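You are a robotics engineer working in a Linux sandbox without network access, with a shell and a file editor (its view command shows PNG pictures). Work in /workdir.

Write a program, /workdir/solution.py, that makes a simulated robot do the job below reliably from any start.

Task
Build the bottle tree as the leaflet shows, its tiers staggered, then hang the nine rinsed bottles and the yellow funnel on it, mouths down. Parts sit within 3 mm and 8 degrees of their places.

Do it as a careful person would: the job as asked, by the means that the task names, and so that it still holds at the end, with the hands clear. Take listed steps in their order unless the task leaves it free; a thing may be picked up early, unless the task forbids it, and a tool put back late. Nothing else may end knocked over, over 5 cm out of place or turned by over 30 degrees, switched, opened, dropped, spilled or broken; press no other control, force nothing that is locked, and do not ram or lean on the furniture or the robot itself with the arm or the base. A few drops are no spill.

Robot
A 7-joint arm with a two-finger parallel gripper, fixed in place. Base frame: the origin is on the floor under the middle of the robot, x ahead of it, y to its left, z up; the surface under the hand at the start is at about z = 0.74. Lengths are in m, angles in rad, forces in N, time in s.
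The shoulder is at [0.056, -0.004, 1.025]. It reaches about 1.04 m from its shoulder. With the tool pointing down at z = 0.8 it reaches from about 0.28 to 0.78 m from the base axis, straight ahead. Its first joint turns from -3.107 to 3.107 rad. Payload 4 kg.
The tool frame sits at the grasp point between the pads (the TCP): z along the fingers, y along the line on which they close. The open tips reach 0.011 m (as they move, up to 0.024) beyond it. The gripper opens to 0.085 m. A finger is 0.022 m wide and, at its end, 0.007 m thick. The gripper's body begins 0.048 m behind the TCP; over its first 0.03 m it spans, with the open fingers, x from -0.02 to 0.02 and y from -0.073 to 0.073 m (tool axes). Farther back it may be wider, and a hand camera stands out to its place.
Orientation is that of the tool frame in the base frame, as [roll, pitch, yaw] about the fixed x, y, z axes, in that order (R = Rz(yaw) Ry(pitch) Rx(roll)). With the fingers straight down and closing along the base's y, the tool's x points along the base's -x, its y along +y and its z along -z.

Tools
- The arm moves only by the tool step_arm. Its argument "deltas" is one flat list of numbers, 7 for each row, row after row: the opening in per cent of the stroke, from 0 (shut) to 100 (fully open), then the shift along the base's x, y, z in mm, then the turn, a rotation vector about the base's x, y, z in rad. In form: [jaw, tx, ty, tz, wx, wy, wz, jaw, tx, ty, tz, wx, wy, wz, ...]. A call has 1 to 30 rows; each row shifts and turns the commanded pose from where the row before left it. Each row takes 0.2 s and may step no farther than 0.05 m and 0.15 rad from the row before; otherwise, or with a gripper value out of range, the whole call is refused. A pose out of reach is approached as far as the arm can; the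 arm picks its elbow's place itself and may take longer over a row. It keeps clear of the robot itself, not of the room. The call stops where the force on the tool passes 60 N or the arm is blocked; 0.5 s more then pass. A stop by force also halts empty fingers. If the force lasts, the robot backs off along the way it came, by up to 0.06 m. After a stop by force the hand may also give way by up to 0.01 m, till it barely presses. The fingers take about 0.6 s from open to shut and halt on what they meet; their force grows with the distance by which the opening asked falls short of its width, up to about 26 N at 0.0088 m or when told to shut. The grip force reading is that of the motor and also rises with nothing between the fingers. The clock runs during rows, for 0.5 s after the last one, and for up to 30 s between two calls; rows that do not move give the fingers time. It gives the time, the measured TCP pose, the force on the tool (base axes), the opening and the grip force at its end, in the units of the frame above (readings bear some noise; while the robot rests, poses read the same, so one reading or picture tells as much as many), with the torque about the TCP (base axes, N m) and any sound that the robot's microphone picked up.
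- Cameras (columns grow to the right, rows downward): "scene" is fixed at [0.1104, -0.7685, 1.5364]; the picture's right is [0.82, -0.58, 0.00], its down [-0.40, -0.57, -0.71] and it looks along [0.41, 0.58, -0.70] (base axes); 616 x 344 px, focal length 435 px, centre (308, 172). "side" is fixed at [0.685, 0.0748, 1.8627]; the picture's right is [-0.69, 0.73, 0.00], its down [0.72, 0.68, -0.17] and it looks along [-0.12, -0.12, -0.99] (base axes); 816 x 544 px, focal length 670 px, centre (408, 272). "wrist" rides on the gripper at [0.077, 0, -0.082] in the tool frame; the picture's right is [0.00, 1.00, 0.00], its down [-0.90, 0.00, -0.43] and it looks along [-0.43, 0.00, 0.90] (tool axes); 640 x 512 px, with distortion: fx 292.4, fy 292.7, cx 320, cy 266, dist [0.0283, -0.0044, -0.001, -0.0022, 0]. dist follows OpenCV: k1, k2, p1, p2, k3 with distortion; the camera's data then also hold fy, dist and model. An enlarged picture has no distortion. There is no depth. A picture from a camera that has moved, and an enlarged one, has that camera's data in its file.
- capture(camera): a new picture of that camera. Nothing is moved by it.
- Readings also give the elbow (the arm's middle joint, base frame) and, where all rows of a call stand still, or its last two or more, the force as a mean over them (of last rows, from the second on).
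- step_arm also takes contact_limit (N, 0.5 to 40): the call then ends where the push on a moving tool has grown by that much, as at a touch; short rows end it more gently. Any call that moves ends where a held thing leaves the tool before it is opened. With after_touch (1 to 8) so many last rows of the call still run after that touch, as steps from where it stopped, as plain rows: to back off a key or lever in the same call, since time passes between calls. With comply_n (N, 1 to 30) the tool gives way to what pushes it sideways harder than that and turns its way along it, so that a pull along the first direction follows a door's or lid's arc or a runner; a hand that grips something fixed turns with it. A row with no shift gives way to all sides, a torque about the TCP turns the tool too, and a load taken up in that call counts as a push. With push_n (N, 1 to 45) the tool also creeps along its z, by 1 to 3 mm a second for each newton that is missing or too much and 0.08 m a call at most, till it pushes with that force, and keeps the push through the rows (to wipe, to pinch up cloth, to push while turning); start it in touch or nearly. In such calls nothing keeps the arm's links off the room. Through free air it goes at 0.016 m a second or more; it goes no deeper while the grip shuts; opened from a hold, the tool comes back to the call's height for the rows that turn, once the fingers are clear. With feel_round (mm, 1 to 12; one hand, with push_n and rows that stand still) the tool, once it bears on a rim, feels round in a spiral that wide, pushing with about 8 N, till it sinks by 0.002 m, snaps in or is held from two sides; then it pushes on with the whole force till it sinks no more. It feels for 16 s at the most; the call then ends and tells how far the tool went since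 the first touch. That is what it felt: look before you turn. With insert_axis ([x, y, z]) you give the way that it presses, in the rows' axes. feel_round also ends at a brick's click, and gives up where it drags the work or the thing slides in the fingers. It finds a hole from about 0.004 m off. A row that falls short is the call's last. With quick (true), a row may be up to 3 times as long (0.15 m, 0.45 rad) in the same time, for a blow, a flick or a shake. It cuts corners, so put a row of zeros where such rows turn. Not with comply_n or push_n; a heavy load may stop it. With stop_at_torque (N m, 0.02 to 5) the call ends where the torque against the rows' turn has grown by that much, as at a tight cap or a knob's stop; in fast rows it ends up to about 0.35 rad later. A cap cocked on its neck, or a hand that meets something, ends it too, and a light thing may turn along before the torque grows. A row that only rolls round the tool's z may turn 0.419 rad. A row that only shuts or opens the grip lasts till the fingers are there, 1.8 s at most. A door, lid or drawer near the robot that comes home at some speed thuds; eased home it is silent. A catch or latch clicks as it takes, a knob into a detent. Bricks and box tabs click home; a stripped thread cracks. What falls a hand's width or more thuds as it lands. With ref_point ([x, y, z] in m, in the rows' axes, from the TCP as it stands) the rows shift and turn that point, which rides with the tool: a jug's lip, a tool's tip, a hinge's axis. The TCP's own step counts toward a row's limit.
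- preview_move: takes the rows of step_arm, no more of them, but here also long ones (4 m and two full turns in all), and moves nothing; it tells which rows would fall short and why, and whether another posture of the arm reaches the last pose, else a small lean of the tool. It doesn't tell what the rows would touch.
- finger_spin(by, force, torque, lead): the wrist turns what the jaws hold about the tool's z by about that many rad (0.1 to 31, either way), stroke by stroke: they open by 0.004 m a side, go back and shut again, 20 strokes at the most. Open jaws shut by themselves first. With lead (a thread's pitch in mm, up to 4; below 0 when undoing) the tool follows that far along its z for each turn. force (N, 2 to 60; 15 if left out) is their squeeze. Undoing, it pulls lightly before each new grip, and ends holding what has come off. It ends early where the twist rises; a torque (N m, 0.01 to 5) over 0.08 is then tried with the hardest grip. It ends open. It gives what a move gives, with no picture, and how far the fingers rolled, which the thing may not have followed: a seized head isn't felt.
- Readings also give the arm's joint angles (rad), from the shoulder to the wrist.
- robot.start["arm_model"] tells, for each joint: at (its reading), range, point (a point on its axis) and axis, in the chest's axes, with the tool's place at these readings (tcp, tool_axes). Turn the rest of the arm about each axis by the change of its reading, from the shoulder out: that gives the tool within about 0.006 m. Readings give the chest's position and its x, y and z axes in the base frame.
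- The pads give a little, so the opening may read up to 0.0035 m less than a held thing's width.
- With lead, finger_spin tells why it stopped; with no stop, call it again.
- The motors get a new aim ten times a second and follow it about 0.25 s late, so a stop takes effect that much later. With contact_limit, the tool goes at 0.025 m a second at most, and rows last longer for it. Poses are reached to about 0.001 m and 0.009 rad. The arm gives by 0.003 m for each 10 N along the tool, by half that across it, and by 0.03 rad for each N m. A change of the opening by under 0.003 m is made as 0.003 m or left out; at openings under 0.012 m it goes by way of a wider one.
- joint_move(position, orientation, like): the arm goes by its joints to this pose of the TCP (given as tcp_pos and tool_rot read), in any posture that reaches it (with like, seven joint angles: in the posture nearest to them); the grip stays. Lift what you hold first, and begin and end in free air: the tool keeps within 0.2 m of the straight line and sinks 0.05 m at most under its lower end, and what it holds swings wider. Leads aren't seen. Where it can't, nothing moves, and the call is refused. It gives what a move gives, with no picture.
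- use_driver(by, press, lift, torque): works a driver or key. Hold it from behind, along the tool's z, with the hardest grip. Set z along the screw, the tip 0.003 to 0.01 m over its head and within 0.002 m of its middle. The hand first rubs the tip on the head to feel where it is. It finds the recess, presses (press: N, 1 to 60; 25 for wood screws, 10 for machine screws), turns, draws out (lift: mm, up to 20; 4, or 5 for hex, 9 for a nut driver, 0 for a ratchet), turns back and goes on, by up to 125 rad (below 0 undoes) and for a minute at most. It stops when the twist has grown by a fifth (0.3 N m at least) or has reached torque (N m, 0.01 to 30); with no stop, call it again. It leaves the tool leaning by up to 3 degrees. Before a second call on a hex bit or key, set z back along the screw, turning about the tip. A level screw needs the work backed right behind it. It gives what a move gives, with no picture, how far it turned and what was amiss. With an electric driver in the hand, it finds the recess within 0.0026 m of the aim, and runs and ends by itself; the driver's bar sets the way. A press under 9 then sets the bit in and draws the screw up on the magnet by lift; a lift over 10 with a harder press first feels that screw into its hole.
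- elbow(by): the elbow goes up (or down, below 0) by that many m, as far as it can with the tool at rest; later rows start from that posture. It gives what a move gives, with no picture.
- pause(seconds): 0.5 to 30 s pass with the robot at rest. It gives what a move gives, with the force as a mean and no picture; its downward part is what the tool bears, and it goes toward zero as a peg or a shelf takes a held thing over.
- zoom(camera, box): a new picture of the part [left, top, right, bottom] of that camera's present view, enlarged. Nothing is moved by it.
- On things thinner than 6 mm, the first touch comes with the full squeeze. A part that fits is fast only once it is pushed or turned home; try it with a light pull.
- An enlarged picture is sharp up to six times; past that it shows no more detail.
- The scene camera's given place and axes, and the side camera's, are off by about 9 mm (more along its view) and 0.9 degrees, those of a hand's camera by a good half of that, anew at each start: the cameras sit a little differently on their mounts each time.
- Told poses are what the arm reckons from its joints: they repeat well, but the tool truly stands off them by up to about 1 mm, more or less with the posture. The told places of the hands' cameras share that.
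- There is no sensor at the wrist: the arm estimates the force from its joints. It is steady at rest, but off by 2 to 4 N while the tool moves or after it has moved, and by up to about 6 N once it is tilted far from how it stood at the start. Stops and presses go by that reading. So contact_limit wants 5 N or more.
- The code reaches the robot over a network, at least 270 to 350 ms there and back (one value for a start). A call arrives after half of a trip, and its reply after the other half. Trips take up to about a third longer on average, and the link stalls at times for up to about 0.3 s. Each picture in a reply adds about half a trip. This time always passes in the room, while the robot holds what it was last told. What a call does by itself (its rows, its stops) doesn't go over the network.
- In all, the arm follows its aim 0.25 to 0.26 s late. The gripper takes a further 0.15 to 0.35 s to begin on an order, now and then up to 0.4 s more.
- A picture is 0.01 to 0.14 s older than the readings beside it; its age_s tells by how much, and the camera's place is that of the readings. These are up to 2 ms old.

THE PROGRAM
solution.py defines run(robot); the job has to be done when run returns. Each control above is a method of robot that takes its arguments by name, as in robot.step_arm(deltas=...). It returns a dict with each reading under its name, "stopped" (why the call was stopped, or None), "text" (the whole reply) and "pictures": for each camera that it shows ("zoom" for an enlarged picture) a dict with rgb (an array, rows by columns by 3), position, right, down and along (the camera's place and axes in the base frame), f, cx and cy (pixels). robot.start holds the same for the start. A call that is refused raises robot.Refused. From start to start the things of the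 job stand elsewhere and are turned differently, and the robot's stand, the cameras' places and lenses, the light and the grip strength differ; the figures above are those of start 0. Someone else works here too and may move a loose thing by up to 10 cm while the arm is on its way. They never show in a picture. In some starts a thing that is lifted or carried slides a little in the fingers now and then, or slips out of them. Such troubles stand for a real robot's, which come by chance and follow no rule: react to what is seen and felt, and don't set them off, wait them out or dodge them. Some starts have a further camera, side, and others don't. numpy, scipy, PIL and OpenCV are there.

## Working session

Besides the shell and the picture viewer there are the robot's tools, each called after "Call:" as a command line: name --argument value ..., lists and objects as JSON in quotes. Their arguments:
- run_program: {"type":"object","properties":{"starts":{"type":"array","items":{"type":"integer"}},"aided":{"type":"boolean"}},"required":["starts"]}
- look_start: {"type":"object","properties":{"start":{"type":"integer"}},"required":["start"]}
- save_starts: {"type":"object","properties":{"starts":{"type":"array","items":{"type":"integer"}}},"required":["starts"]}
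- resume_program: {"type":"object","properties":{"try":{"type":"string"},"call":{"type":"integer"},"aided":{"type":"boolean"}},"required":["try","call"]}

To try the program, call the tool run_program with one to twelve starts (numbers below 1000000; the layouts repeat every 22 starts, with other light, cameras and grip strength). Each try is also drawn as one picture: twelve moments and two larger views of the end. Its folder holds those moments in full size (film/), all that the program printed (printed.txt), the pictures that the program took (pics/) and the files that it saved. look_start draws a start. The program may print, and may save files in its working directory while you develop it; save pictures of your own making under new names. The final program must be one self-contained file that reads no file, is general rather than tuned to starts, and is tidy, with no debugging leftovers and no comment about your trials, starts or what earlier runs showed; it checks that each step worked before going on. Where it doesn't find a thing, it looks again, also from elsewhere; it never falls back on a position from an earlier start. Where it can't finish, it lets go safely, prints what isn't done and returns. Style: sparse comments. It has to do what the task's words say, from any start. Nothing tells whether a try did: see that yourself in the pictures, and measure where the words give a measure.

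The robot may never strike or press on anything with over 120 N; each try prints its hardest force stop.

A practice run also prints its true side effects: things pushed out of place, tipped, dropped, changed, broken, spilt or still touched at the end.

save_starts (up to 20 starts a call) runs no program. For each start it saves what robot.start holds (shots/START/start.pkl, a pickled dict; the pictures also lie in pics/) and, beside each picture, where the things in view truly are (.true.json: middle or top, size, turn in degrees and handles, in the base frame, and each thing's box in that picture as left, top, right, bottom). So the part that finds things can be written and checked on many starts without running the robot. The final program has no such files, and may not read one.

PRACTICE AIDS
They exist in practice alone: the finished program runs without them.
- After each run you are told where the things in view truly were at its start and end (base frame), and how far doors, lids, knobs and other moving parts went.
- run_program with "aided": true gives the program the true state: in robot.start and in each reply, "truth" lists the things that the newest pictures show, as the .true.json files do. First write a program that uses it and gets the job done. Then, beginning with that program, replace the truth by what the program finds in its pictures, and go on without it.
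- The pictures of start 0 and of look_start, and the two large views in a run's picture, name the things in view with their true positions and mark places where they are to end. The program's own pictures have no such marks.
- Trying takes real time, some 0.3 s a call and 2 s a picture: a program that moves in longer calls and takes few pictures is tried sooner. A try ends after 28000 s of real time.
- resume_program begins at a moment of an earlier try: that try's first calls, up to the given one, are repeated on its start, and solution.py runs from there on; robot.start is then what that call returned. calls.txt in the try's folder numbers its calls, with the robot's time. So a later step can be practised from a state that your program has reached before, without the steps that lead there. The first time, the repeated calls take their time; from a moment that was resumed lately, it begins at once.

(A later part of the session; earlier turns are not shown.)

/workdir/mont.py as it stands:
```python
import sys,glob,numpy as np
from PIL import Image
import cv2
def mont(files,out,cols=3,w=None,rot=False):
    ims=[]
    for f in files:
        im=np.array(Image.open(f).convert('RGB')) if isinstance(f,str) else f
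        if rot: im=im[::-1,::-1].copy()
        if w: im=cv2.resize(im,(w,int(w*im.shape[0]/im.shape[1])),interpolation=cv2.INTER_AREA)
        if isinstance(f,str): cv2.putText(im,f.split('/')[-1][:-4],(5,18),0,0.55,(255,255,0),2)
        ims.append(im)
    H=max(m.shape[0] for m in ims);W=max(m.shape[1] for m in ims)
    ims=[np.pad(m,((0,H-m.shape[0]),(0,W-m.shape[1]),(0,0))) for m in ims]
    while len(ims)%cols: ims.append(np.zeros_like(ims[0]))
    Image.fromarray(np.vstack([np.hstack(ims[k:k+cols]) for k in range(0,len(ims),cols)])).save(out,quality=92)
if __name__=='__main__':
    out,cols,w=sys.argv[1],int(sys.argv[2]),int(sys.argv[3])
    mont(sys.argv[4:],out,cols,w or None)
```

View /workdir/pics/a.jpg

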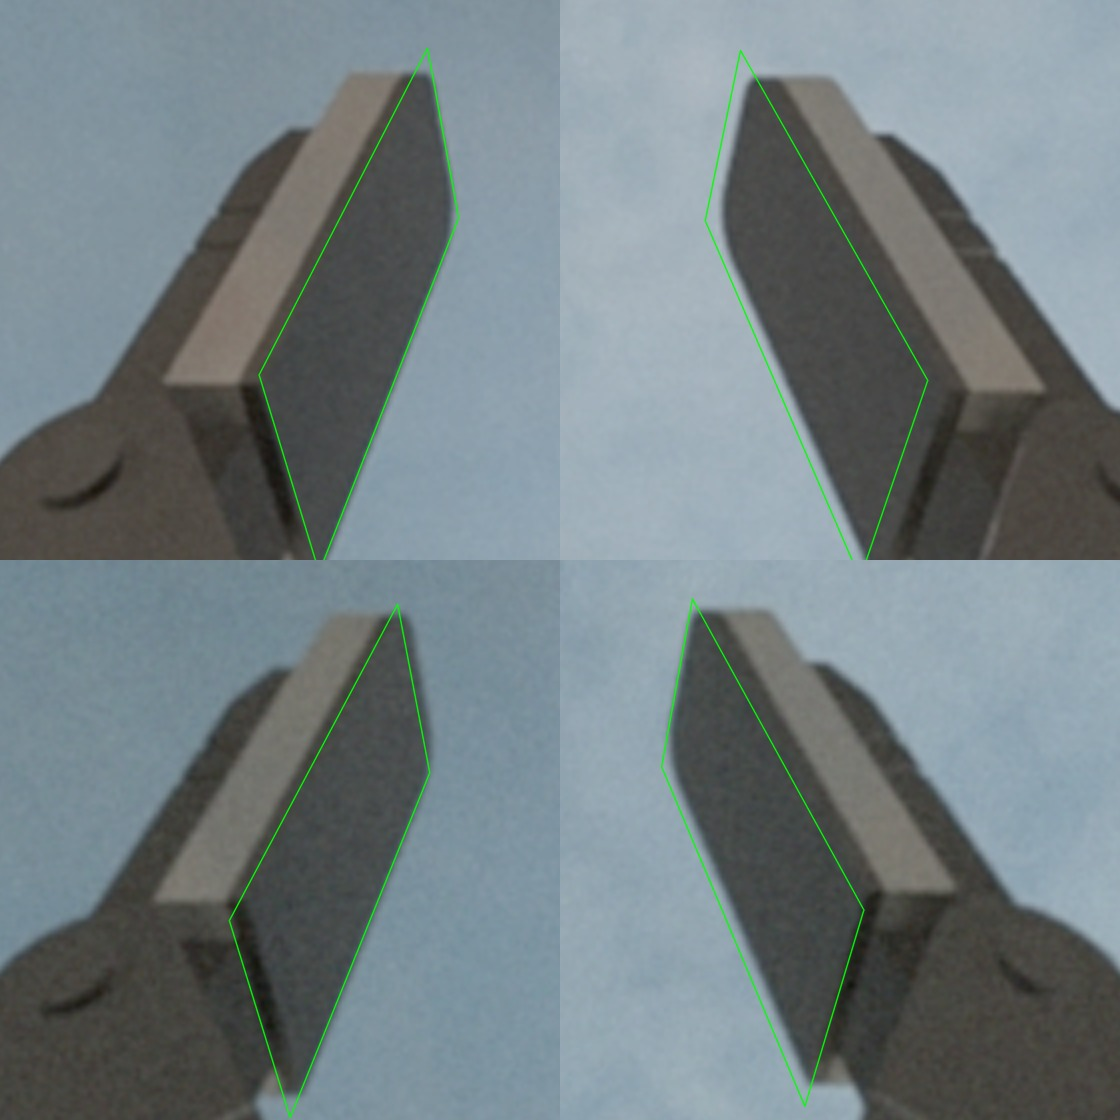

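```bash
cd /workdir && ls && wc -l src/*.py dev/*.py && cat src/10_base.py
```

```text
dev
lib.py
m0.npy
m1.py
m2.py
m3.py
m4.py
meas.py
mont.py
montage.py
pics
runs
shots
solution.py
src
start0
t_cal.py
t_fing.py
t_hang.py
t_ik.py
truth.py
  260 src/10_base.py
  274 src/20_vision.py
  158 src/30_arm.py
   25 dev/base.py
    8 dev/e1.py
   47 dev/e2.py
   53 dev/e3.py
   33 dev/e4.py
   32 dev/kin.py
   83 dev/vis.py
  973 total
"""Builds the bottle tree and hangs the bottles and the funnel on it."""
import cv2
import numpy as np
from scipy import ndimage
from scipy.spatial.transform import Rotation

UP = np.array([0.0, 0.0, 1.0])
DEG = np.pi / 180


class Trouble(Exception):
    """A step did not work out."""


def unit(v):
    v = np.asarray(v, float)
    return v / (np.linalg.norm(v, axis=-1, keepdims=True) + 1e-12)


def norm(v):
    return np.linalg.norm(v, axis=-1)


def level(angle):
    return np.array([np.cos(angle), np.sin(angle), 0.0])


def heading(v):
    return np.arctan2(v[1], v[0])


def wrap(a, period=2 * np.pi):
    return (a + period / 2) % period - period / 2


def pose(t=(0, 0, 0), w=(0, 0, 0)):
    T = np.eye(4)
    T[:3, :3] = cv2.Rodrigues(np.asarray(w, float))[0]
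    T[:3, 3] = t
    return T


def frame(t, z, x):
    """The pose at t with this z axis and its x axis nearest to x."""
    z = unit(z)
    y = unit(np.cross(z, x))
    T = np.eye(4)
    T[:3] = np.column_stack([np.cross(y, z), y, z, t])
    return T


def turn_of(R):
    return Rotation.from_matrix(R[..., :3, :3]).as_rotvec()


def inv(T):
    return np.linalg.inv(T)


def apply(T, X):
    return X @ np.swapaxes(T[..., :3, :3], -1, -2) + T[..., None, :3, 3]


def shifted(T, d):
    T = T.copy()
    T[..., :3, 3] += d
    return T


def gap(A, B):
    """Shift and turn, in base axes, that lead from pose A to pose B."""
    return B[..., :3, 3] - A[..., :3, 3], turn_of(B[..., :3, :3] @ np.swapaxes(A[..., :3, :3], -1, -2))


def between(A, B, step=0.03, turn=0.1):
    d, w = gap(A, B)
    n = max(1, int(np.ceil(max(norm(d) / step, norm(w) / turn))))
    path = np.array([pose(w=w * k / n) @ A for k in range(1, n + 1)])
    path[:, :3, 3] = A[:3, 3] + np.arange(1, n + 1)[:, None] / n * d
    return path


# ---------------------------------------------------------------- the parts

def lathe(profile, sides=0, T=np.eye(4)):
    """Frusta from (height, radius) pairs in mm. A hexagon's radius is taken to its flats."""
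    P = np.array(profile, float) / 1000
    return [(T, a[0], b[0], a[1], b[1], sides) for a, b in zip(P, P[1:]) if b[0] > a[0]]


def placed(model, T):
    return [(T @ f[0],) + f[1:] for f in model]


def post(z):
    return lathe([(z, 10), (z + 11, 10), (z + 16, 7.2)], 6)


PEGS = [pose(w=UP * 120 * DEG * k) @ pose([0, 0, 0.0013], [0, 45 * DEG, 0]) for k in range(3)]
COLLAR, PEG_TIP, BOTTLE_LENGTH, BOTTLE_RADIUS = 0.049, 0.0987, 0.108, 0.0195
PEG = [(20, 6.6), (46, 6.6), (46, 13.8), (49, 13.8), (49, 8.5), (63.4, 8.5), (98.7, 3.1)]
MODEL = {
    "dish": lathe([(4, 30), (18, 23)]) + post(18),
    "spacer": lathe([(0, 18), (24, 18)], 6) + post(24),
    "tier": lathe([(0, 18), (48, 18)], 6) + post(48) + [f for T in PEGS for f in lathe(PEG, 0, T)],
    "spike": lathe([(0, 18), (24, 18)], 6) + lathe(
        [(24, 8), (43, 8), (43, 13.4), (46, 13.4), (46, 4.25), (65.5, 4.25), (76, 2.1)]),
    "funnel": lathe([(0, 35), (8, 35), (43, 8), (72.5, 7.2)]),
    "bottle": lathe([(0, 11), (20, 11), (29, 19.5), (108, 19.5)]),
}
SEAT = {"dish": 0.018, "spacer": 0.024, "tier": 0.048, "spike": 0.012}
POST_HEIGHT = 0.016
DISH_RADIUS, DISH_HEIGHT = 0.116, 0.024
LEAFLET = np.array([0.3, 0.43, 0.008])
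LEAFLET_LEAN = 30 * DEG


def beads(model, spacing=0.6):
    """Spheres (x, y, z, r) that stand in for a model in clearance checks."""
    out = []
    for T, z0, z1, r0, r1, sides in model:
        r0, r1 = (r * (1.12 if sides else 1) for r in (r0, r1))
        inset = min(0.5 * (z1 - z0), 0.6 * min(r0, r1))
        n = 1 + int((z1 - z0 - 2 * inset) / (2 * spacing * min(r0, r1)) + 0.7)
        for z in np.linspace(z0 + inset, z1 - inset, n):
            r = np.interp(z, [z0, z1], [r0, r1])
            if r > 1.5 * (z1 - z0):
                out += [[*apply(T, level(a)[None] * 0.7 * r + UP * z)[0], 0.3 * r] for a in np.arange(8) * 45 * DEG]
            else:
                out.append([*(T[:3, 3] + z * T[:3, 2]), r])
    return np.array(out)


# ---------------------------------------------------------------- the arm's shape and joints

def tip_reach(width):
    return np.sqrt(0.057 ** 2 - (width / 2 - 0.0052) ** 2) - 0.0325


def hand_beads(width):
    tip, y = tip_reach(width), width / 2
    out = [[0, 0, z, 0.04] for z in (-0.12, -0.155, -0.19, -0.225, -0.26)]
    out += [[0.081, 0, -0.1, 0.021], [0.055, 0, -0.113, 0.014], [-0.042, 0, -0.092, 0.02],
            [-0.042, 0, -0.114, 0.02], [0.055, 0, -0.148, 0.025]]
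    for s in (1, -1):
        out += [[x, s * (y + 0.006), tip - z, 0.007] for x in (-0.005, 0.005) for z in (0.006, 0.018, 0.03)]
        out += [[0, s * (y + 0.013), tip - 0.052, 0.019], [0, s * (0.036 + 0.5 * y), tip - 0.094, 0.019],
                [0, s * (0.024 + 0.75 * y), tip - 0.073, 0.018],
                [0, s * 0.017, -0.072, 0.026], [0.055, s * 0.029, -0.148, 0.025]]
    return np.array(out)


class Joints:
    """Kinematics of the arm; all methods take stacks of postures or poses."""

    def __init__(self, start):
        model = start["arm_model"]
        chest = np.eye(4)
        chest[:3] = np.column_stack([*start["chest axes"], start["chest position"]])
        self.at = np.array(model["at"])
        self.low, self.high = np.array(model["range"]).T
        self.point = apply(chest, np.array(model["point"]))
        self.axis = unit(np.array(model["axis"]) @ chest[:3, :3].T)
        self.cross = np.cross(np.eye(3), self.axis[:, None])
        self.tool = chest @ frame(model["tcp"], model["tool_axes"][2], model["tool_axes"][0])
        self.shoulder = self.point[1]

    def forward(self, q):
        """Tool poses, and a point on each joint's axis with that axis."""
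        a = (q - self.at)[..., None, None]
        R = np.eye(3) + np.sin(a) * self.cross + (1 - np.cos(a)) * (self.cross @ self.cross)
        link = np.zeros(q.shape + (4, 4))
        link[..., :3, :3], link[..., 3, 3] = R, 1
        link[..., :3, 3] = self.point - (R @ self.point[..., None])[..., 0]
        for k in range(1, 7):
            link[..., k, :, :] = link[..., k - 1, :, :] @ link[..., k, :, :]
        R = link[..., :3, :3]
        points = (R @ self.point[..., None])[..., 0] + link[..., :3, 3]
        return link[..., 6, :, :] @ self.tool, points, (R @ self.axis[..., None])[..., 0]

    def step(self, q, goal):
        """The least change of the joints toward the goal, and how far off they were."""
        T, points, axes = self.forward(q)
        d, w = gap(T, goal)
        e = np.concatenate([d, 0.3 * w], -1)
        J = np.concatenate([np.cross(axes, T[..., None, :3, 3] - points), 0.3 * axes], -1)
        dq = (J @ np.linalg.solve(np.swapaxes(J, -1, -2) @ J + 1e-4 * np.eye(6), e[..., None]))[..., 0]
        return q + dq / np.maximum(1, np.abs(dq).max(-1, keepdims=True) / 0.5), norm(e)

    def track(self, q, goal, rounds=3):
        for _ in range(rounds):
            q, error = self.step(q, goal)
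        return q, error

    def solve(self, goal, swivel=0.0):
        """Postures with the elbow up, or swung aside, and how far each is from its limits."""
        upper, fore = norm(self.point[3] - self.point[1]), norm(self.point[5] - self.point[3])
        u = goal[:, :3, 3] - goal[:, :3, 2] * norm(self.tool[:3, 3] - self.point[5]) - self.shoulder
        span = np.minimum(norm(u), upper + fore - 1e-3)[:, None]
        u = unit(u)
        side = unit(np.cross(UP, u))
        along = (span ** 2 + upper ** 2 - fore ** 2) / (2 * span)
        out = np.cos(swivel) * np.cross(u, side) + np.sin(swivel) * side
        elbow = along * u + np.sqrt(np.maximum(upper ** 2 - along ** 2, 0)) * out
        q1, q2 = np.arctan2(elbow[:, 1], elbow[:, 0]), np.arccos(np.clip(elbow[:, 2] / upper, -1, 1))
        R = Rotation.from_euler("ZY", np.column_stack([q1, q2]))
        f = R.inv().apply(unit(span * u - elbow))
        q3, q4 = np.arctan2(f[:, 1], f[:, 0]), np.arccos(np.clip(f[:, 2], -1, 1))
        R = R * Rotation.from_euler("ZY", np.column_stack([q3, q4]))
        W = np.swapaxes(R.as_matrix(), 1, 2) @ goal[:, :3, :3]
        q5, q6 = np.arctan2(W[:, 1, 2], W[:, 0, 2]), np.arccos(np.clip(W[:, 2, 2], -1, 1))
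        q7 = np.arctan2(-W[:, 2, 1], W[:, 2, 0])
        q, error = self.track(np.column_stack([q1, q2, -q3, q4, -q5, q6, -q7]), goal, 4)
        q[:, 6] = wrap(q[:, 6])
        return q, np.where(error < 1e-3, self.slack(q), -1)

    def slack(self, q):
        """Angle left to the nearest joint limit, the stretched elbow and the straight wrist included."""
        room = np.minimum(q - self.low, self.high - q).min(-1)
        return np.minimum(room, np.minimum(q[..., 3] - 0.15, q[..., 5] - 0.1))

    def beads(self, q):
        points = self.forward(q)[1]
        shoulder, elbow, wrist = (points[..., k, None, :] for k in (1, 3, 5))
        s = np.linspace(0, 1, 5)[:, None]
        X = np.concatenate([elbow + s * (wrist - elbow), shoulder + s[2:4] * (elbow - shoulder)], -2)
        r = np.broadcast_to([0.075, 0.06, 0.05, 0.055, 0.068, 0.055, 0.065], X.shape[:-1])
        return np.concatenate([X, r[..., None]], -1)


def carried(T, spheres):
    X = apply(T, spheres[:, :3])
    return np.concatenate([X, np.broadcast_to(spheres[:, 3:], X.shape[:-1] + (1,))], -1)


class Room:
    """What the arm has to keep clear of: spheres, the leaflet and the table."""

    def __init__(self, table, spheres=(), leaflet=None):
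        self.table, self.leaflet = table, leaflet
        self.spheres = np.vstack([[0, 0, -9, 0], *spheres])

    def clearance(self, S, floor=True):
        X, r = S[..., :3], S[..., 3]
        C = self.spheres[:, :3]
        square = (X ** 2).sum(-1)[..., None] + (C ** 2).sum(-1) - 2 * X @ C.T
        d = (np.sqrt(np.maximum(square, 0)) - self.spheres[:, 3]).min(-1)
        if floor:
            d = np.minimum(d, X[..., 2] - self.table)
        if self.leaflet is not None:
            Y = (X - self.leaflet[:3, 3]) @ self.leaflet[:3, :3]
            Y[..., 2] = np.maximum(Y[..., 2], 0)
            d = np.minimum(d, norm(np.maximum(np.abs(Y) - LEAFLET / 2, 0)) - 0.004)
        return (d - r).min(-1)


def leaflet_pose(foot, back):
    """The leaflet's middle, x up its face and z out of it, from the middle of its foot and the way it leans."""
    x = np.cos(LEAFLET_LEAN) * UP + np.sin(LEAFLET_LEAN) * back
    return frame(foot + x * LEAFLET[0] / 2, np.sin(LEAFLET_LEAN) * UP - np.cos(LEAFLET_LEAN) * back, x)
```

```bash
cd /workdir && cat src/20_vision.py src/30_arm.py
```

```text
# ---------------------------------------------------------------- seeing

class View:
    """A picture without distortion, with its camera's pose corrected by the mount's error."""

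    def __init__(self, picture, mount=np.zeros(6), hand=None):
        self.rgb, self.f = picture["rgb"], picture["f"]
        self.middle = np.array([picture["cx"], picture["cy"]])
        self.told = frame(picture["position"], picture["along"], picture["right"])
        self.hand = np.zeros((0, 4)) if hand is None else hand
        self.tone = cv2.GaussianBlur(20 * np.sqrt(self.rgb.astype(np.float32) + 10), (0, 0), 1.0)
        self.correct(mount)

    def correct(self, mount):
        T = self.told @ pose(mount[:3], mount[3:])
        self.eye, self.R = T[:3, 3], T[:3, :3]

    def pixel(self, X):
        Y = (X - self.eye) @ self.R
        return Y[..., :2] / np.maximum(Y[..., 2:], 1e-3) * self.f + self.middle

    def on_level(self, uv, z):
        d = np.concatenate([(uv - self.middle) / self.f, np.ones(np.shape(uv)[:-1] + (1,))], -1) @ self.R.T
        return self.eye + d * (z - self.eye[2]) / np.minimum(d[..., 2:], -1e-3)

    def scale(self, point):
        """Pixels to a metre at this point."""
        return self.f / max((point - self.eye) @ self.R[:, 2], 0.02)

    def shows(self, X):
        uv = self.pixel(X)
        ok = (uv > 3).all(-1) & (uv < np.array(self.rgb.shape[1::-1]) - 4).all(-1)
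        ray = X - self.eye
        far, ray = norm(ray), unit(ray)
        for sphere in self.hand:
            c = sphere[:3] - self.eye
            s = ray @ c
            ok &= ~((s > 0) & (s < far + 0.004) & (c @ c - s * s < sphere[3] ** 2))
        return ok

    def colours(self):
        r, g, b = np.moveaxis(cv2.GaussianBlur(self.rgb, (0, 0), 0.8).astype(np.float32) + 4, -1, 0)
        red = (r > 1.55 * g) & (r > 1.6 * b) & (g < 1.7 * b)
        yellow = ~red & (g > 1.6 * b) & (r > 1.9 * b)
        blue = b > 1.17 * r
        return {"red": red, "yellow": yellow, "blue": blue, "pale": ~(red | yellow | blue) & (g > 70)}


COLOUR = {"dish": "red", "tier": "red", "spacer": "pale", "spike": "pale", "funnel": "yellow"}
HEX_NORMALS = np.array([level(a)[:2] for a in np.arange(3) * 60 * DEG])


def sample(image, uv):
    flat = uv.reshape(-1, 2).astype(np.float32)
    rows = np.resize(flat, (len(flat) // 1024 + 1, 1024, 2))
    out = cv2.remap(image, rows, None, cv2.INTER_LINEAR, borderMode=cv2.BORDER_REPLICATE)
    return out.reshape((-1,) + image.shape[2:])[:len(flat)].reshape(uv.shape[:-1] + image.shape[2:])


def disc(radius):
    return cv2.getStructuringElement(cv2.MORPH_ELLIPSE, (2 * int(radius) + 1,) * 2)


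def opened(mask, radius):
    return cv2.morphologyEx(mask.astype(np.uint8), cv2.MORPH_OPEN, disc(radius)) > 0


def grown(mask, radius):
    return cv2.dilate(mask.astype(np.uint8), disc(radius)) > 0


def ring(z, r, sides, n=24):
    a = (np.arange(6) + 0.5) * 60 * DEG if sides else np.arange(n) * 2 * np.pi / n
    r = r / np.cos(30 * DEG) if sides else r
    return np.column_stack([r * np.cos(a), r * np.sin(a), np.full(len(a), z)])


def edges(model, eye, step=0.0015):
    """Points on the creases and outlines of a model, with their tangents."""
    points, tangents = [], []
    for T, z0, z1, r0, r1, sides in model:
        lines = []
        if sides:
            A, B = ring(z0, r0, 6), ring(z1, r1, 6)
            lines = [*zip(A, np.roll(A, 1, 0)), *zip(B, np.roll(B, 1, 0)), *zip(A, B)]
        else:
            for z, r in {(z0, r0), (z1, r1)}:
                C = ring(z, r, 0, int(np.clip(6.28 * r / step, 8, 160)))
                points.append(apply(T, C))
                tangents.append(np.cross(UP, C) / r @ T[:3, :3].T)
            e = (eye - T[:3, 3]) @ T[:3, :3]
            k = (r0 + (r1 - r0) * (e[2] - z0) / (z1 - z0)) / (norm(e[:2]) + 1e-9) if z1 > z0 else 1
            if abs(k) < 1:
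                for u in (level(heading(e) + np.arccos(k)), level(heading(e) - np.arccos(k))):
                    lines.append((r0 * u + z0 * UP, r1 * u + z1 * UP))
        for a, b in lines:
            n = max(1, int(norm(b - a) / step))
            points.append(apply(T, a + (b - a) * np.arange(1, n + 1)[:, None] / (n + 1)))
            tangents.append(np.tile(T[:3, :3] @ unit(b - a), (n, 1)))
    return np.vstack(points), np.vstack(tangents)


def hidden(model, X, eye):
    d = unit(eye - X)
    s = np.r_[0.0007, 0.0014, np.arange(0.002, 0.02, 0.001), np.arange(0.02, 0.2, 0.0025)]
    out = np.zeros(len(X), bool)
    for T, z0, z1, r0, r1, sides in model:
        if z1 > z0:
            o, e = (X - T[:3, 3]) @ T[:3, :3], d @ T[:3, :3]
            near = norm(np.cross(UP * (z0 + z1) / 2 - o, e)) < np.hypot(1.16 * max(r0, r1), (z1 - z0) / 2)
            k = np.flatnonzero(near & ~out)
            Y = o[k, None] + s[:, None] * e[k, None]
            rho = np.abs(Y[..., :2] @ HEX_NORMALS.T).max(-1) if sides else norm(Y[..., :2])
            z = Y[..., 2]
            out[k] = ((z > z0 - 1e-5) & (z < z1 + 1e-5) & (rho < r0 + (r1 - r0) * (z - z0) / (z1 - z0) - 1.5e-4)).any(1)
    return out


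def silhouette(view, model):
    out = np.zeros(view.rgb.shape[:2], np.uint8)
    for T, z0, z1, r0, r1, sides in model:
        uv = view.pixel(apply(T, np.vstack([ring(z0, r0, sides), ring(z1, r1, sides)])))
        cv2.fillConvexPoly(out, cv2.convexHull(np.round(np.clip(uv, -4000, 4000) * 8).astype(np.int32)), 1, shift=3)
    return out > 0


def covered(view, spheres):
    """The pixels behind these spheres."""
    out = np.zeros(view.rgb.shape[:2], np.uint8)
    for s in spheres:
        ray = s[:3] - view.eye
        if ray @ view.R[:, 2] > s[3]:
            rim = apply(frame(s[:3], ray, view.R[:, 0]), ring(0, s[3] * 1.08, 0, 16))
            cv2.fillConvexPoly(out, cv2.convexHull(np.clip(view.pixel(rim), -4000, 4000).astype(np.int32)), 1)
    return out > 0


def nearest_edges(image, uv, n, reach):
    """How far along each normal the best step in colour lies, and its strength."""
    s = np.arange(-reach - 1, reach + 2.0)
    line, t = uv[:, None] + s[:, None] * n[:, None], n[:, None, ::-1] * [1, -1]
    profile = sum(sample(image, line + k * t) for k in (-3, -1.5, 0, 1.5, 3)) / 5
    g = norm(np.gradient(profile.reshape(len(uv), len(s), -1), axis=1))
    peak = (g[:, 1:-1] >= g[:, :-2]) & (g[:, 1:-1] >= g[:, 2:])
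    i, k = np.arange(len(uv)), (np.sqrt(g[:, 1:-1]) * peak * np.exp(-0.7 * (s[1:-1] / reach) ** 2)).argmax(1) + 1
    a, b, c = g[i, k - 1], g[i, k], g[i, k + 1]
    return s[k] + np.clip(0.5 * (a - c) / np.minimum(a - 2 * b + c, -1e-6), -1, 1), b * peak[i, k - 1]


def refine(views, model, T, spread, reaches, axes=np.eye(3), blockers=(), mount=None, images=None):
    """Fits a model's pose to the edges in the views.

    spread tells how far it may shift along and turn about the axes, reaches how far (mm) edges are
    sought in each round. A given mount is fitted too, in place. Also gives the share of edges that fit.
    """
    spread = np.r_[spread, np.repeat([0.006, 0.01], 3) * (mount is not None)] + 1e-7
    moved, share = np.r_[np.zeros(6), np.zeros(6) if mount is None else mount], 0.0
    for reach in reaches:
        shape, J, offsets, weights, widths = placed(model, T), [], [], [], []
        for view, image in zip(views, images or [v.tone for v in views]):
            X, tangent = edges(shape, view.eye)
            ok = view.shows(X)
            ok[ok] = ~hidden(shape + list(blockers), X[ok], view.eye)
            if ok.sum() < 12:
                continue
            X, uv = X[ok], view.pixel(X[ok])
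            n = unit(view.pixel(X + 1e-4 * tangent[ok]) - uv)[:, ::-1] * [1, -1]
            pixels = max(2, int(round(reach * 1e-3 * view.scale(X.mean(0)))))
            offset, strength = nearest_edges(image, uv, n, pixels)
            Y = (X - view.eye) @ view.R
            g = view.f / Y[:, 2:] * np.column_stack([n, -(n * Y[:, :2]).sum(1) / Y[:, 2]])
            G = g @ view.R.T
            J.append(np.hstack([G @ axes, np.cross(X - T[:3, 3], G) @ axes, -g, -np.cross(Y, g)]))
            offsets.append(offset)
            weights.append(np.clip((strength - 1) / 4, 0, 1))
            widths.append(np.full(len(X), max(0.7, pixels / 4)))
        if not J:
            return T, 0.0
        J, offsets, weights, widths = map(np.concatenate, (J, offsets, weights, widths))
        step = np.zeros(12)
        for _ in range(6):
            w = 0.1 * weights / (widths ** 2 + (J @ step - offsets) ** 2)
            step = np.linalg.solve(J.T @ (J * w[:, None]) + np.diag(spread ** -2), J.T @ (w * offsets) - moved / spread ** 2)
        moved += step
        T = shifted(pose(T[:3, 3], axes @ step[3:6]) @ shifted(T, -T[:3, 3]), axes @ step[:3])
        if mount is not None:
            mount[:] = moved[6:]
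            for view in views:
                view.correct(mount)
        share = ((weights > 0.25) & (np.abs(J @ step - offsets) < 1.5)).mean()
    return T, share


def match(view, mask, model, T, reach):
    """Slides a model's silhouette over a mask; gives the best shift in pixels and its score."""
    body = silhouette(view, model and placed(model, T))
    if body.sum() < 20:
        return np.zeros(2), 0.0
    scale = view.scale(T[:3, 3])
    rim = grown(body, max(2, 0.005 * scale)) & ~body
    x, y, w, h = cv2.boundingRect(rim.astype(np.uint8))
    template = (body / body.sum() - 0.6 * rim / max(1, rim.sum()))[y:y + h, x:x + w]
    m = int(reach * scale)
    area = np.pad(mask.astype(np.float32), m)[y:y + h + 2 * m, x:x + w + 2 * m]
    _, score, _, at = cv2.minMaxLoc(cv2.matchTemplate(area, template.astype(np.float32), cv2.TM_CCORR))
    return np.array(at, float) - m, score


def standing(view, kind, near, table, reach):
    """The pose of the upright part that best fills its colour's pixels near a place, and the score."""
    mask, model = view.colours()[COLOUR[kind]], MODEL[kind]
    yaws = {"tier": np.arange(0, 120, 6), "funnel": [0]}.get(kind, np.arange(0, 60, 7.5))
    at = np.r_[near[:2], table]
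    for slide in (reach, 0.012):
        tries = [(*match(view, mask, model, pose(at, UP * yaw * DEG), slide), yaw) for yaw in yaws]
        shift, score, yaw = max(tries, key=lambda t: t[1])
        at = view.on_level(view.pixel(at + 0.03 * UP) + shift, table + 0.03) - 0.03 * UP
    return pose(at, UP * yaw * DEG), score


class Plan:
    """Colours of the table top as seen from above, put together from several views."""
    CELL = 0.0025

    def __init__(self, views, z):
        x, y = np.meshgrid(np.arange(-0.3, 1.25, self.CELL), np.arange(-1.1, 1.1, self.CELL), indexing="ij")
        self.X = np.dstack([x, y, np.full(x.shape, z)])
        self.steep = np.zeros(x.shape)
        self.masks = {name: np.zeros(x.shape, bool) for name in ("red", "yellow", "blue", "pale")}
        for view in views:
            uv = view.pixel(self.X)
            free = np.pad(~covered(view, view.hand)[2:-2, 2:-2], 2).astype(np.float32)
            steep = unit(view.eye - self.X)[..., 2] * (sample(free, uv) > 0.99)
            better = steep > self.steep
            self.steep[better] = steep[better]
            for name, mask in view.colours().items():
                self.masks[name][better] = sample(mask.astype(np.float32), uv)[better] > 0.5

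    def blobs(self, colour, thinnest, least, most):
        """Middles and sizes of the patches of a colour that lie on the table."""
        labels, _ = ndimage.label(opened(self.masks[colour], thinnest / 2 / self.CELL))
        out = []
        for k, box in enumerate(ndimage.find_objects(labels), 1):
            box = tuple(slice(max(0, s.start - 10), s.stop + 10) for s in box)
            body = labels[box] == k
            size = np.sqrt(body.sum()) * self.CELL
            if least < size < most:
                around = grown(body, 8) & ~grown(body, 2) & ~self.masks["red"][box]
                if around.any() and self.masks["blue"][box][around].mean() > 0.4:
                    out.append((self.X[box][body].mean(0), size))
        return out

    def leaflet(self, dish):
        """The leaflet's pose from its foot: the nearest long pale edge behind the dish."""
        pale = opened(ndimage.binary_fill_holes(self.masks["pale"]), 4)
        P = self.X[pale & ~opened(~self.masks["blue"] & pale, 0) | (pale & grown(self.masks["blue"], 2))] - dish
        best = None
        for a in heading(dish) + np.arange(-50, 50, 0.5) * DEG:
            depth, across = P @ level(a), P @ level(a + 90 * DEG)
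            counts = np.histogram(depth[np.abs(across) < 0.35], np.arange(0.12, 0.37, 0.004))[0]
            counts = counts[1:] + counts[:-1]
            k = np.argmax(counts * np.linspace(1, 0.5, len(counts)))
            if best is None or counts[k] * (1 - 0.5 * k / len(counts)) > best[0]:
                at = 0.124 + 0.004 * k
                best = counts[k] * (1 - 0.5 * k / len(counts)), a, at, across[(np.abs(depth - at) < 0.005) & (np.abs(across) < 0.45)]
        _, a, depth, across = best
        if len(across) < 120:
            return None
        starts = np.arange(-0.45, 0.05, 0.005)[:, None]
        inside = ((across > starts) & (across < starts + LEAFLET[1])).sum(1)
        middle = starts[inside >= inside.max() - 2].mean() + LEAFLET[1] / 2
        return leaflet_pose(np.r_[dish[:2], self.X[0, 0, 2]] + depth * level(a) + middle * level(a + 90 * DEG), level(a))


# ---------------------------------------------------------------- moving

CAMERA = frame([0.077, 0, -0.082], [-0.4306, 0, 0.9026], [0, 1, 0])


def tool_pose(reading):
    return pose(reading["tcp_pos"], Rotation.from_euler("xyz", reading["tool_rot"]).as_rotvec())


def aimed(target, distance, ray, side, ahead=15 * DEG):
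    """The tool pose whose camera sees the target along the ray, ahead of the fingers."""
    T = frame([0, 0, 0], ray, side) @ pose(w=[0, 25.5 * DEG - ahead, 0])
    return shifted(T, target - distance * unit(ray) - T[:3, :3] @ CAMERA[:3, 3])


class Arm:
    def __init__(self, robot):
        self.robot, self.joints = robot, Joints(robot.start)
        self.lens = robot.start["pictures"]["wrist"]
        self.mount, self.jaw = np.zeros(6), 100.0
        self.load = np.zeros((0, 4))
        self.random = np.random.default_rng(0)
        self.note(robot.start)
        self.aim = self.T

    def note(self, reading):
        self.T, self.q = tool_pose(reading), np.array(reading["joint angles"])
        self.width, self.force = reading["width"], np.array(reading["ft_force"])
        self.stopped, self.text = reading["stopped"], reading["text"]

    def run(self, path, **options):
        """Sends the tool through these poses, one a row. False if the call was stopped."""
        for k in range(0, len(path), 30):
            poses = np.array([self.aim, *path[k:k + 30]])
            d, w = gap(poses[:-1], poses[1:])
            rows = np.column_stack([np.full(len(d), self.jaw), 1000 * d, w])
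            self.note(self.robot.step_arm(deltas=rows.ravel().tolist(), **options))
            d, w = gap(self.T, poses[-1])
            short = norm(d) > 0.004 or norm(w) > 0.03
            self.aim = self.T if self.stopped or short else poses[-1]
            if self.stopped or short:
                return False
        return True

    def line(self, goal, step=0.02, **options):
        return self.run(between(self.aim, goal, step), **options)

    def set_jaw(self, width):
        self.jaw = float(np.clip(width / 0.085 * 100, 0, 100))
        self.run([self.aim] * 2)

    def snap(self, target=None, radius=None):
        """A picture from the hand: all of its view, or the part round a target."""
        h, w = self.lens["rgb"].shape[:2]
        box = [0, 0, w, h]
        if target is not None:
            Y = apply(inv(self.T @ CAMERA @ pose(self.mount[:3], self.mount[3:])), target[None])[0]
            k = self.lens["f"] / max(Y[2], 0.03)
            half = np.array([w / h, 1]) * np.clip(radius * k * norm(Y) / max(Y[2], 0.03), h / 12, h / 2)
            at = np.clip(Y[:2] * k + [self.lens["cx"], self.lens["cy"]], half, [w, h] - half)
            box = [int(v) for v in (*(at - half), *(at + half))]
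        picture = self.robot.zoom(camera="wrist", box=box)["pictures"]["zoom"]
        hand = hand_beads(self.width)
        return View(picture, self.mount, carried(self.T, hand[hand[:, 2] > -0.09]))

    def clearance(self, room, T, q, width=None, load=None):
        hand = hand_beads(max(self.width, self.jaw * 0.00085) if width is None else width)
        hand = np.vstack([hand, self.load if load is None else load])
        return np.minimum(room.clearance(carried(T, hand)), room.clearance(self.joints.beads(q)) - 0.015)

    def follow(self, path):
        """The postures in which the arm would pass these poses, or None."""
        q, out = self.q, []
        for T in path:
            q, error = self.joints.track(q, T)
            if error > 0.002 or self.joints.slack(q) < min(0.03, self.joints.slack(self.q) - 0.02):
                return None
            out.append(q)
        return np.array(out)

    def route(self, corners):
        """Postures along straight joint moves, a row apart, slower at both ends."""
        Q = np.vstack([np.linspace(a, b, 24, endpoint=False) for a, b in zip(corners, corners[1:])] + [corners[-1]])
        T = self.joints.forward(Q)[0]
        d, w = gap(T[:-1], T[1:])
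        rows = np.max([norm(d) / 0.04, norm(w) / 0.12, np.abs(np.diff(Q, axis=0)).max(1) / 0.14], 0)
        rows = np.r_[0, np.cumsum(rows + 1e-6)]
        pace = np.ones(int(rows[-1]) + 3)
        pace[[1, -2]], pace[[0, -1]] = 0.75, 0.35
        at = np.cumsum(pace) / pace.sum() * rows[-1]
        return np.column_stack([np.interp(at, rows, column) for column in Q.T])

    def travel(self, goal, room, swivel=0.0, margin=0.035):
        """Goes to a pose through free air."""
        for _ in range(3):
            end, slack = self.joints.solve(goal[None], swivel)
            if slack[0] < 0:
                raise Trouble("a pose is out of reach")
            Q = self.find_route(end[0], room, margin)
            path = self.joints.forward(Q)[0]
            path[-1] = goal
            path = np.vstack([between(a, b, 0.048, 0.145) for a, b in zip([self.aim, *path], path)])
            postures = self.follow(path)
            if postures is not None and np.abs(postures[-1] - end[0]).max() < 0.8 \
                    and room.clearance(self.joints.beads(postures)).min() > 0.015:
                if self.run(path):
                    return
            else:
                self.by_joints(Q)
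                if self.line(goal):
                    return
            if self.stopped:
                raise Trouble(self.stopped)
        raise Trouble("the arm did not get there")

    def by_joints(self, Q):
        for q in Q[::-1][::8][::-1]:
            T = self.joints.forward(q)[0]
            try:
                self.note(self.robot.joint_move(position=T[:3, 3].tolist(), like=q.tolist(),
                                                orientation=Rotation.from_matrix(T[:3, :3]).as_euler("xyz").tolist()))
            except self.robot.Refused:
                continue
            self.aim = self.T if self.stopped else T
            if self.stopped:
                raise Trouble(self.stopped)

    def find_route(self, end, room, margin):
        ends = np.array([self.q, end])
        T_ends = self.joints.forward(ends)[0]
        tight = self.clearance(room, T_ends, ends) - 0.004
        best = None
        for k in range(90):
            corners = [self.q, end]
            if k:
                lift = 0.04 * min(k, 6) * (np.ones(2) if k <= 6 else self.random.uniform(0, 1.2, 2))
                sway = (k > 6) * self.random.normal(0, 0.05, (2, 3)) * [1, 1, 0]
                back = (k > 6) * self.random.uniform(0, 0.1, (2, 1)) * T_ends[:, :3, 2]
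                inward = unit(T_ends[:, :3, 3] * [1, 1, 0]) * lift[:, None] * (0.25 if k <= 6 else self.random.uniform(0, 0.8))
                via = self.joints.track(ends, shifted(T_ends, lift[:, None] * UP + sway - back - inward), 6)[0]
                via = np.clip(via, self.joints.low + 0.1, self.joints.high - 0.1)
                via[:, 3] = np.maximum(via[:, 3], 0.3)
                corners = [self.q, *via[[[0, 1], [0], [1]][0 if k <= 6 else k % 3]], end]
            Q = self.route(corners)
            T = self.joints.forward(Q)[0]
            away = norm(T[:, None, :3, 3] - T_ends[:, :3, 3])
            need = np.minimum(margin, (tight + 0.15 * away).min(1))
            lack = max(0, (need - self.clearance(room, T, Q)).max())
            cost = len(Q) + 3000 * lack + 20 * (lack > 0)
            if best is None or cost < best[0]:
                best = cost, lack, Q
            if best[1] == 0 and (k <= 6 or k > 25):
                break
        if best[1] > 0.6 * margin:
            raise Trouble("there is no clear way")
        return best[2]
```

```bash
cd /workdir && cat dev/e4.py lib.py truth.py t_cal.py t_fing.py; ls runs runs/007_start0 runs/007_start0/pics
```

```text
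import pickle,time
def run(robot):
    arm=Arm(robot); out={}
    room=Room(0.74+0.1)
    scene=View(robot.start['pictures']['scene'])
    plan=Plan([scene],0.76)
    dish=max(plan.blobs('red',0.05,0.08,0.3),key=lambda b:b[1])[0]; print('dish',dish)
    az=heading(dish); views=[]
    for d in (0.55,0,-0.55):
        u=level(az+d)
        T=aimed(0.6*u+0.74*UP,0.55,0.15*u-UP,u,20*DEG)
        arm.travel(T,room); views.append(arm.snap()); print(arm.text.split('\n')[0],arm.q,np.round(gap(arm.T,T),4).ravel())
    out['survey']=views
    views=[]
    dish=max(Plan(out['survey'],0.76).blobs('red',0.05,0.08,0.3),key=lambda b:b[1])[0]
    room=Room(0.74+0.05)
    for side,dist,lean,ahead in ((0,0.36,0.3,15),(1.3,0.27,0.2,15),(-1.3,0.4,0.2,20),(-2.6,0.3,0.35,15)):
        T=aimed(dish,dist,lean*level(az)-UP,level(az+side),ahead*DEG)
        arm.travel(T,room); views.append(arm.snap(dish,0.135)); print(arm.text.split('\n')[0],arm.q,np.round(gap(arm.T,T),4).ravel())
    out['dish']=views
    if robot.start['tcp_pos'][0]<0.4582 and robot.start['tcp_pos'][0]>0.458:
        T0=arm.T
        for k in range(12):
            arm.line(shifted(arm.aim,[0.0003*(2<k<9),0,0])); print(np.round(gap(T0,arm.T),4).ravel())
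    B=[t for t in robot.start['truth'] if t['name']=='rinsed bottle']
    c=np.mean([t['centre'] for t in B],0); d=level(B[0]['yaw']*DEG+np.pi/2); views=[]
    for dist,side,off in ((0.36,level(heading(c)),0),(0.36,d,0),(0.24,d,0.06)):
        T=aimed(c-off*d,dist,0.1*side-UP,side,15*DEG)
        arm.travel(T,room); views.append(arm.snap())
    out['bottles']=views; out['truth']=robot.start['truth']
    for k in ('survey','dish','bottles'): out[k]=[{a:b for a,b in v.__dict__.items() if a!='tone'} for v in out[k]]
    pickle.dump(out,open('views.pkl','wb'))
import glob,pickle,sys,time
for f in sorted(glob.glob('/workdir/src/*.py')): exec(compile(open(f).read(),f,'exec'))
from mont import mont
from PIL import Image
np.set_printoptions(precision=4,suppress=True,linewidth=170)
def revive(d):
    v=View.__new__(View); v.__dict__.update(d); v.tone=cv2.GaussianBlur(20*np.sqrt(v.rgb.astype(np.float32)+10),(0,0),1.0); return v
def draw(v,model,im=None,col=(0,255,0),see=True,step=0.002):
    X,_=edges(model,v.eye,step); X=X[v.shows(X)]
    if see: X=X[~hidden(model,X,v.eye)]
    im=v.rgb.copy() if im is None else im
    for u in v.pixel(X): cv2.circle(im,tuple(np.round(u*8).astype(int)),5,col,-1,cv2.LINE_AA,3)
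    return im
import json,glob,numpy as np
def truth(i):
    T=[]
    for f in sorted(glob.glob(f'shots/{i}/pics/*.true.json')):
        for t in json.load(open(f))['things']:
            if not any(u['name']==t['name'] and u.get('centre')==t.get('centre') for u in T): T.append(t)
    return T
if __name__=='__main__':
  for i in range(22):
    T=truth(i)
    print('---',i, set(t['name'] for t in T)-{'drip dish','white spacer','peg tier','rinsed bottle','top spike'})
    for n in ('drip dish','white spacer','top spike','peg tier'):
        print('  ',n,[(*t['centre'][:2],t['yaw']) for t in T if t['name']==n], [t for t in T if t['name']==n][0]['size'],[t for t in T if t['name']==n][0]['foot_top_z'])
    B=[t for t in T if t['name']=='rinsed bottle']
    c=np.array([t['centre'] for t in B])
    print('   bottles',len(B),c.min(0),c.max(0),set(t['yaw'] for t in B),B[0]['size'], 'rmax',np.hypot(c[:,0]-.056,c[:,1]).max().round(3))
exec(open('lib.py').read())
for run in ('007_start0','007_start7'):
    D=pickle.load(open(f'runs/{run}/views.pkl','rb')); V=[revive(d) for d in D['dish']]
    tr=[t for t in D['truth'] if t['name']=='drip dish'][0]
    for h in (0.020,0.022,0.024,0.026,0.028):
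        m=np.zeros(6)
        for v in V: v.correct(m)
        rim=[(np.eye(4),h,h,0.116,0.116,0)]
        T=pose(np.r_[tr['centre'][:2],0.74]+[0.004,0.003,0],UP*tr['yaw']*DEG)
        ims=[cv2.GaussianBlur(v.colours()['red'].astype(np.float32)*100,(0,0),1.5) for v in V]
        T,s=refine(V,rim,T,[.01,.01,.003,0,0,0],[15,10,5,2],mount=m,images=ims)
        m1=m.copy()
        T,s=refine(V,rim+MODEL['dish'],T,[.01,.01,.003,0,0,0.1],[2,1.5,1,1,1],mount=m)
        print(h,T[:3,3],heading(T[:3,0])/DEG,round(s,3),m*1000,m1*1000)
    print(tr)
exec(open('lib.py').read())
ims=[]
for run,m in (('007_start0',[-2.1,-3.43,-4.09,-6.3,-7.07,-1.2]),('007_start7',[-0.39,-2.45,-6.65,-0.47,9.7,4.5])):
    D=pickle.load(open(f'runs/{run}/views.pkl','rb')); v=revive(D['bottles'][2]); v.correct(np.array(m)/1000)
    T=v.told@inv(CAMERA); k=4
    im=cv2.resize((255*(v.rgb/255.)**0.6).astype(np.uint8),None,fx=k,fy=k,interpolation=cv2.INTER_CUBIC)
    for s in (1,-1):
        P=np.array([[x,s*0.04265,z] for x,z in ((.011,.011),(-.011,.011),(-.011,-.0265),(.011,-.0265))])
        uv=(v.pixel(apply(T,P))+0.5)*k-0.5
        cv2.polylines(im,[np.round(uv*8).astype(np.int32)],True,(0,255,0),1,cv2.LINE_AA,3)
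    ims.append(np.hstack([im[310*k:450*k,110*k:250*k],im[310*k:450*k,390*k:530*k]]))
mont(ims,'pics/a.jpg',1)
runs:
003_start0
004_start0
005_start0
006_start0
007_start0
007_start7

runs/007_start0:
calls.txt
film
film.png
pics
printed.txt
solution.py
views.pkl

runs/007_start0/pics:
000_scene.json
000_scene.png
000_side.json
000_side.png
000_wrist.json
000_wrist.png
007_zoom.json
007_zoom.png
010_zoom.json
010_zoom.png
012_zoom.json
012_zoom.png
015_zoom.json
015_zoom.png
017_zoom.json
017_zoom.png
020_zoom.json
020_zoom.png
025_zoom.json
025_zoom.png
047_zoom.json
047_zoom.png
050_zoom.json
050_zoom.png
052_zoom.json
052_zoom.png
```

View /workdir/start0/pics/000_scene.png

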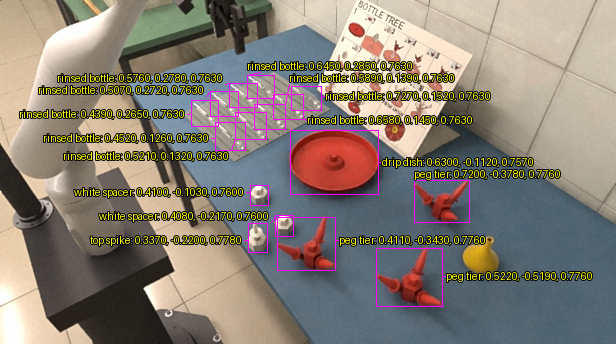

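```bash
cd /workdir && python3 mont.py pics/a.jpg 2 800 runs/007_start0/pics/047_zoom.png runs/007_start0/pics/050_zoom.png runs/007_start0/pics/052_zoom.png runs/007_start7/pics/$(ls runs/007_start7/pics | grep zoom.png | tail -1) && cat mont.py
```

```text
import sys,glob,numpy as np
from PIL import Image
import cv2
def mont(files,out,cols=3,w=None,rot=False):
    ims=[]
    for f in files:
        im=np.array(Image.open(f).convert('RGB')) if isinstance(f,str) else f
        if rot: im=im[::-1,::-1].copy()
        if w: im=cv2.resize(im,(w,int(w*im.shape[0]/im.shape[1])),interpolation=cv2.INTER_AREA)
        if isinstance(f,str): cv2.putText(im,f.split('/')[-1][:-4],(5,18),0,0.55,(255,255,0),2)
        ims.append(im)
    H=max(m.shape[0] for m in ims);W=max(m.shape[1] for m in ims)
    ims=[np.pad(m,((0,H-m.shape[0]),(0,W-m.shape[1]),(0,0))) for m in ims]
    while len(ims)%cols: ims.append(np.zeros_like(ims[0]))
    Image.fromarray(np.vstack([np.hstack(ims[k:k+cols]) for k in range(0,len(ims),cols)])).save(out,quality=92)
if __name__=='__main__':
    out,cols,w=sys.argv[1],int(sys.argv[2]),int(sys.argv[3])
    mont(sys.argv[4:],out,cols,w or None)
```

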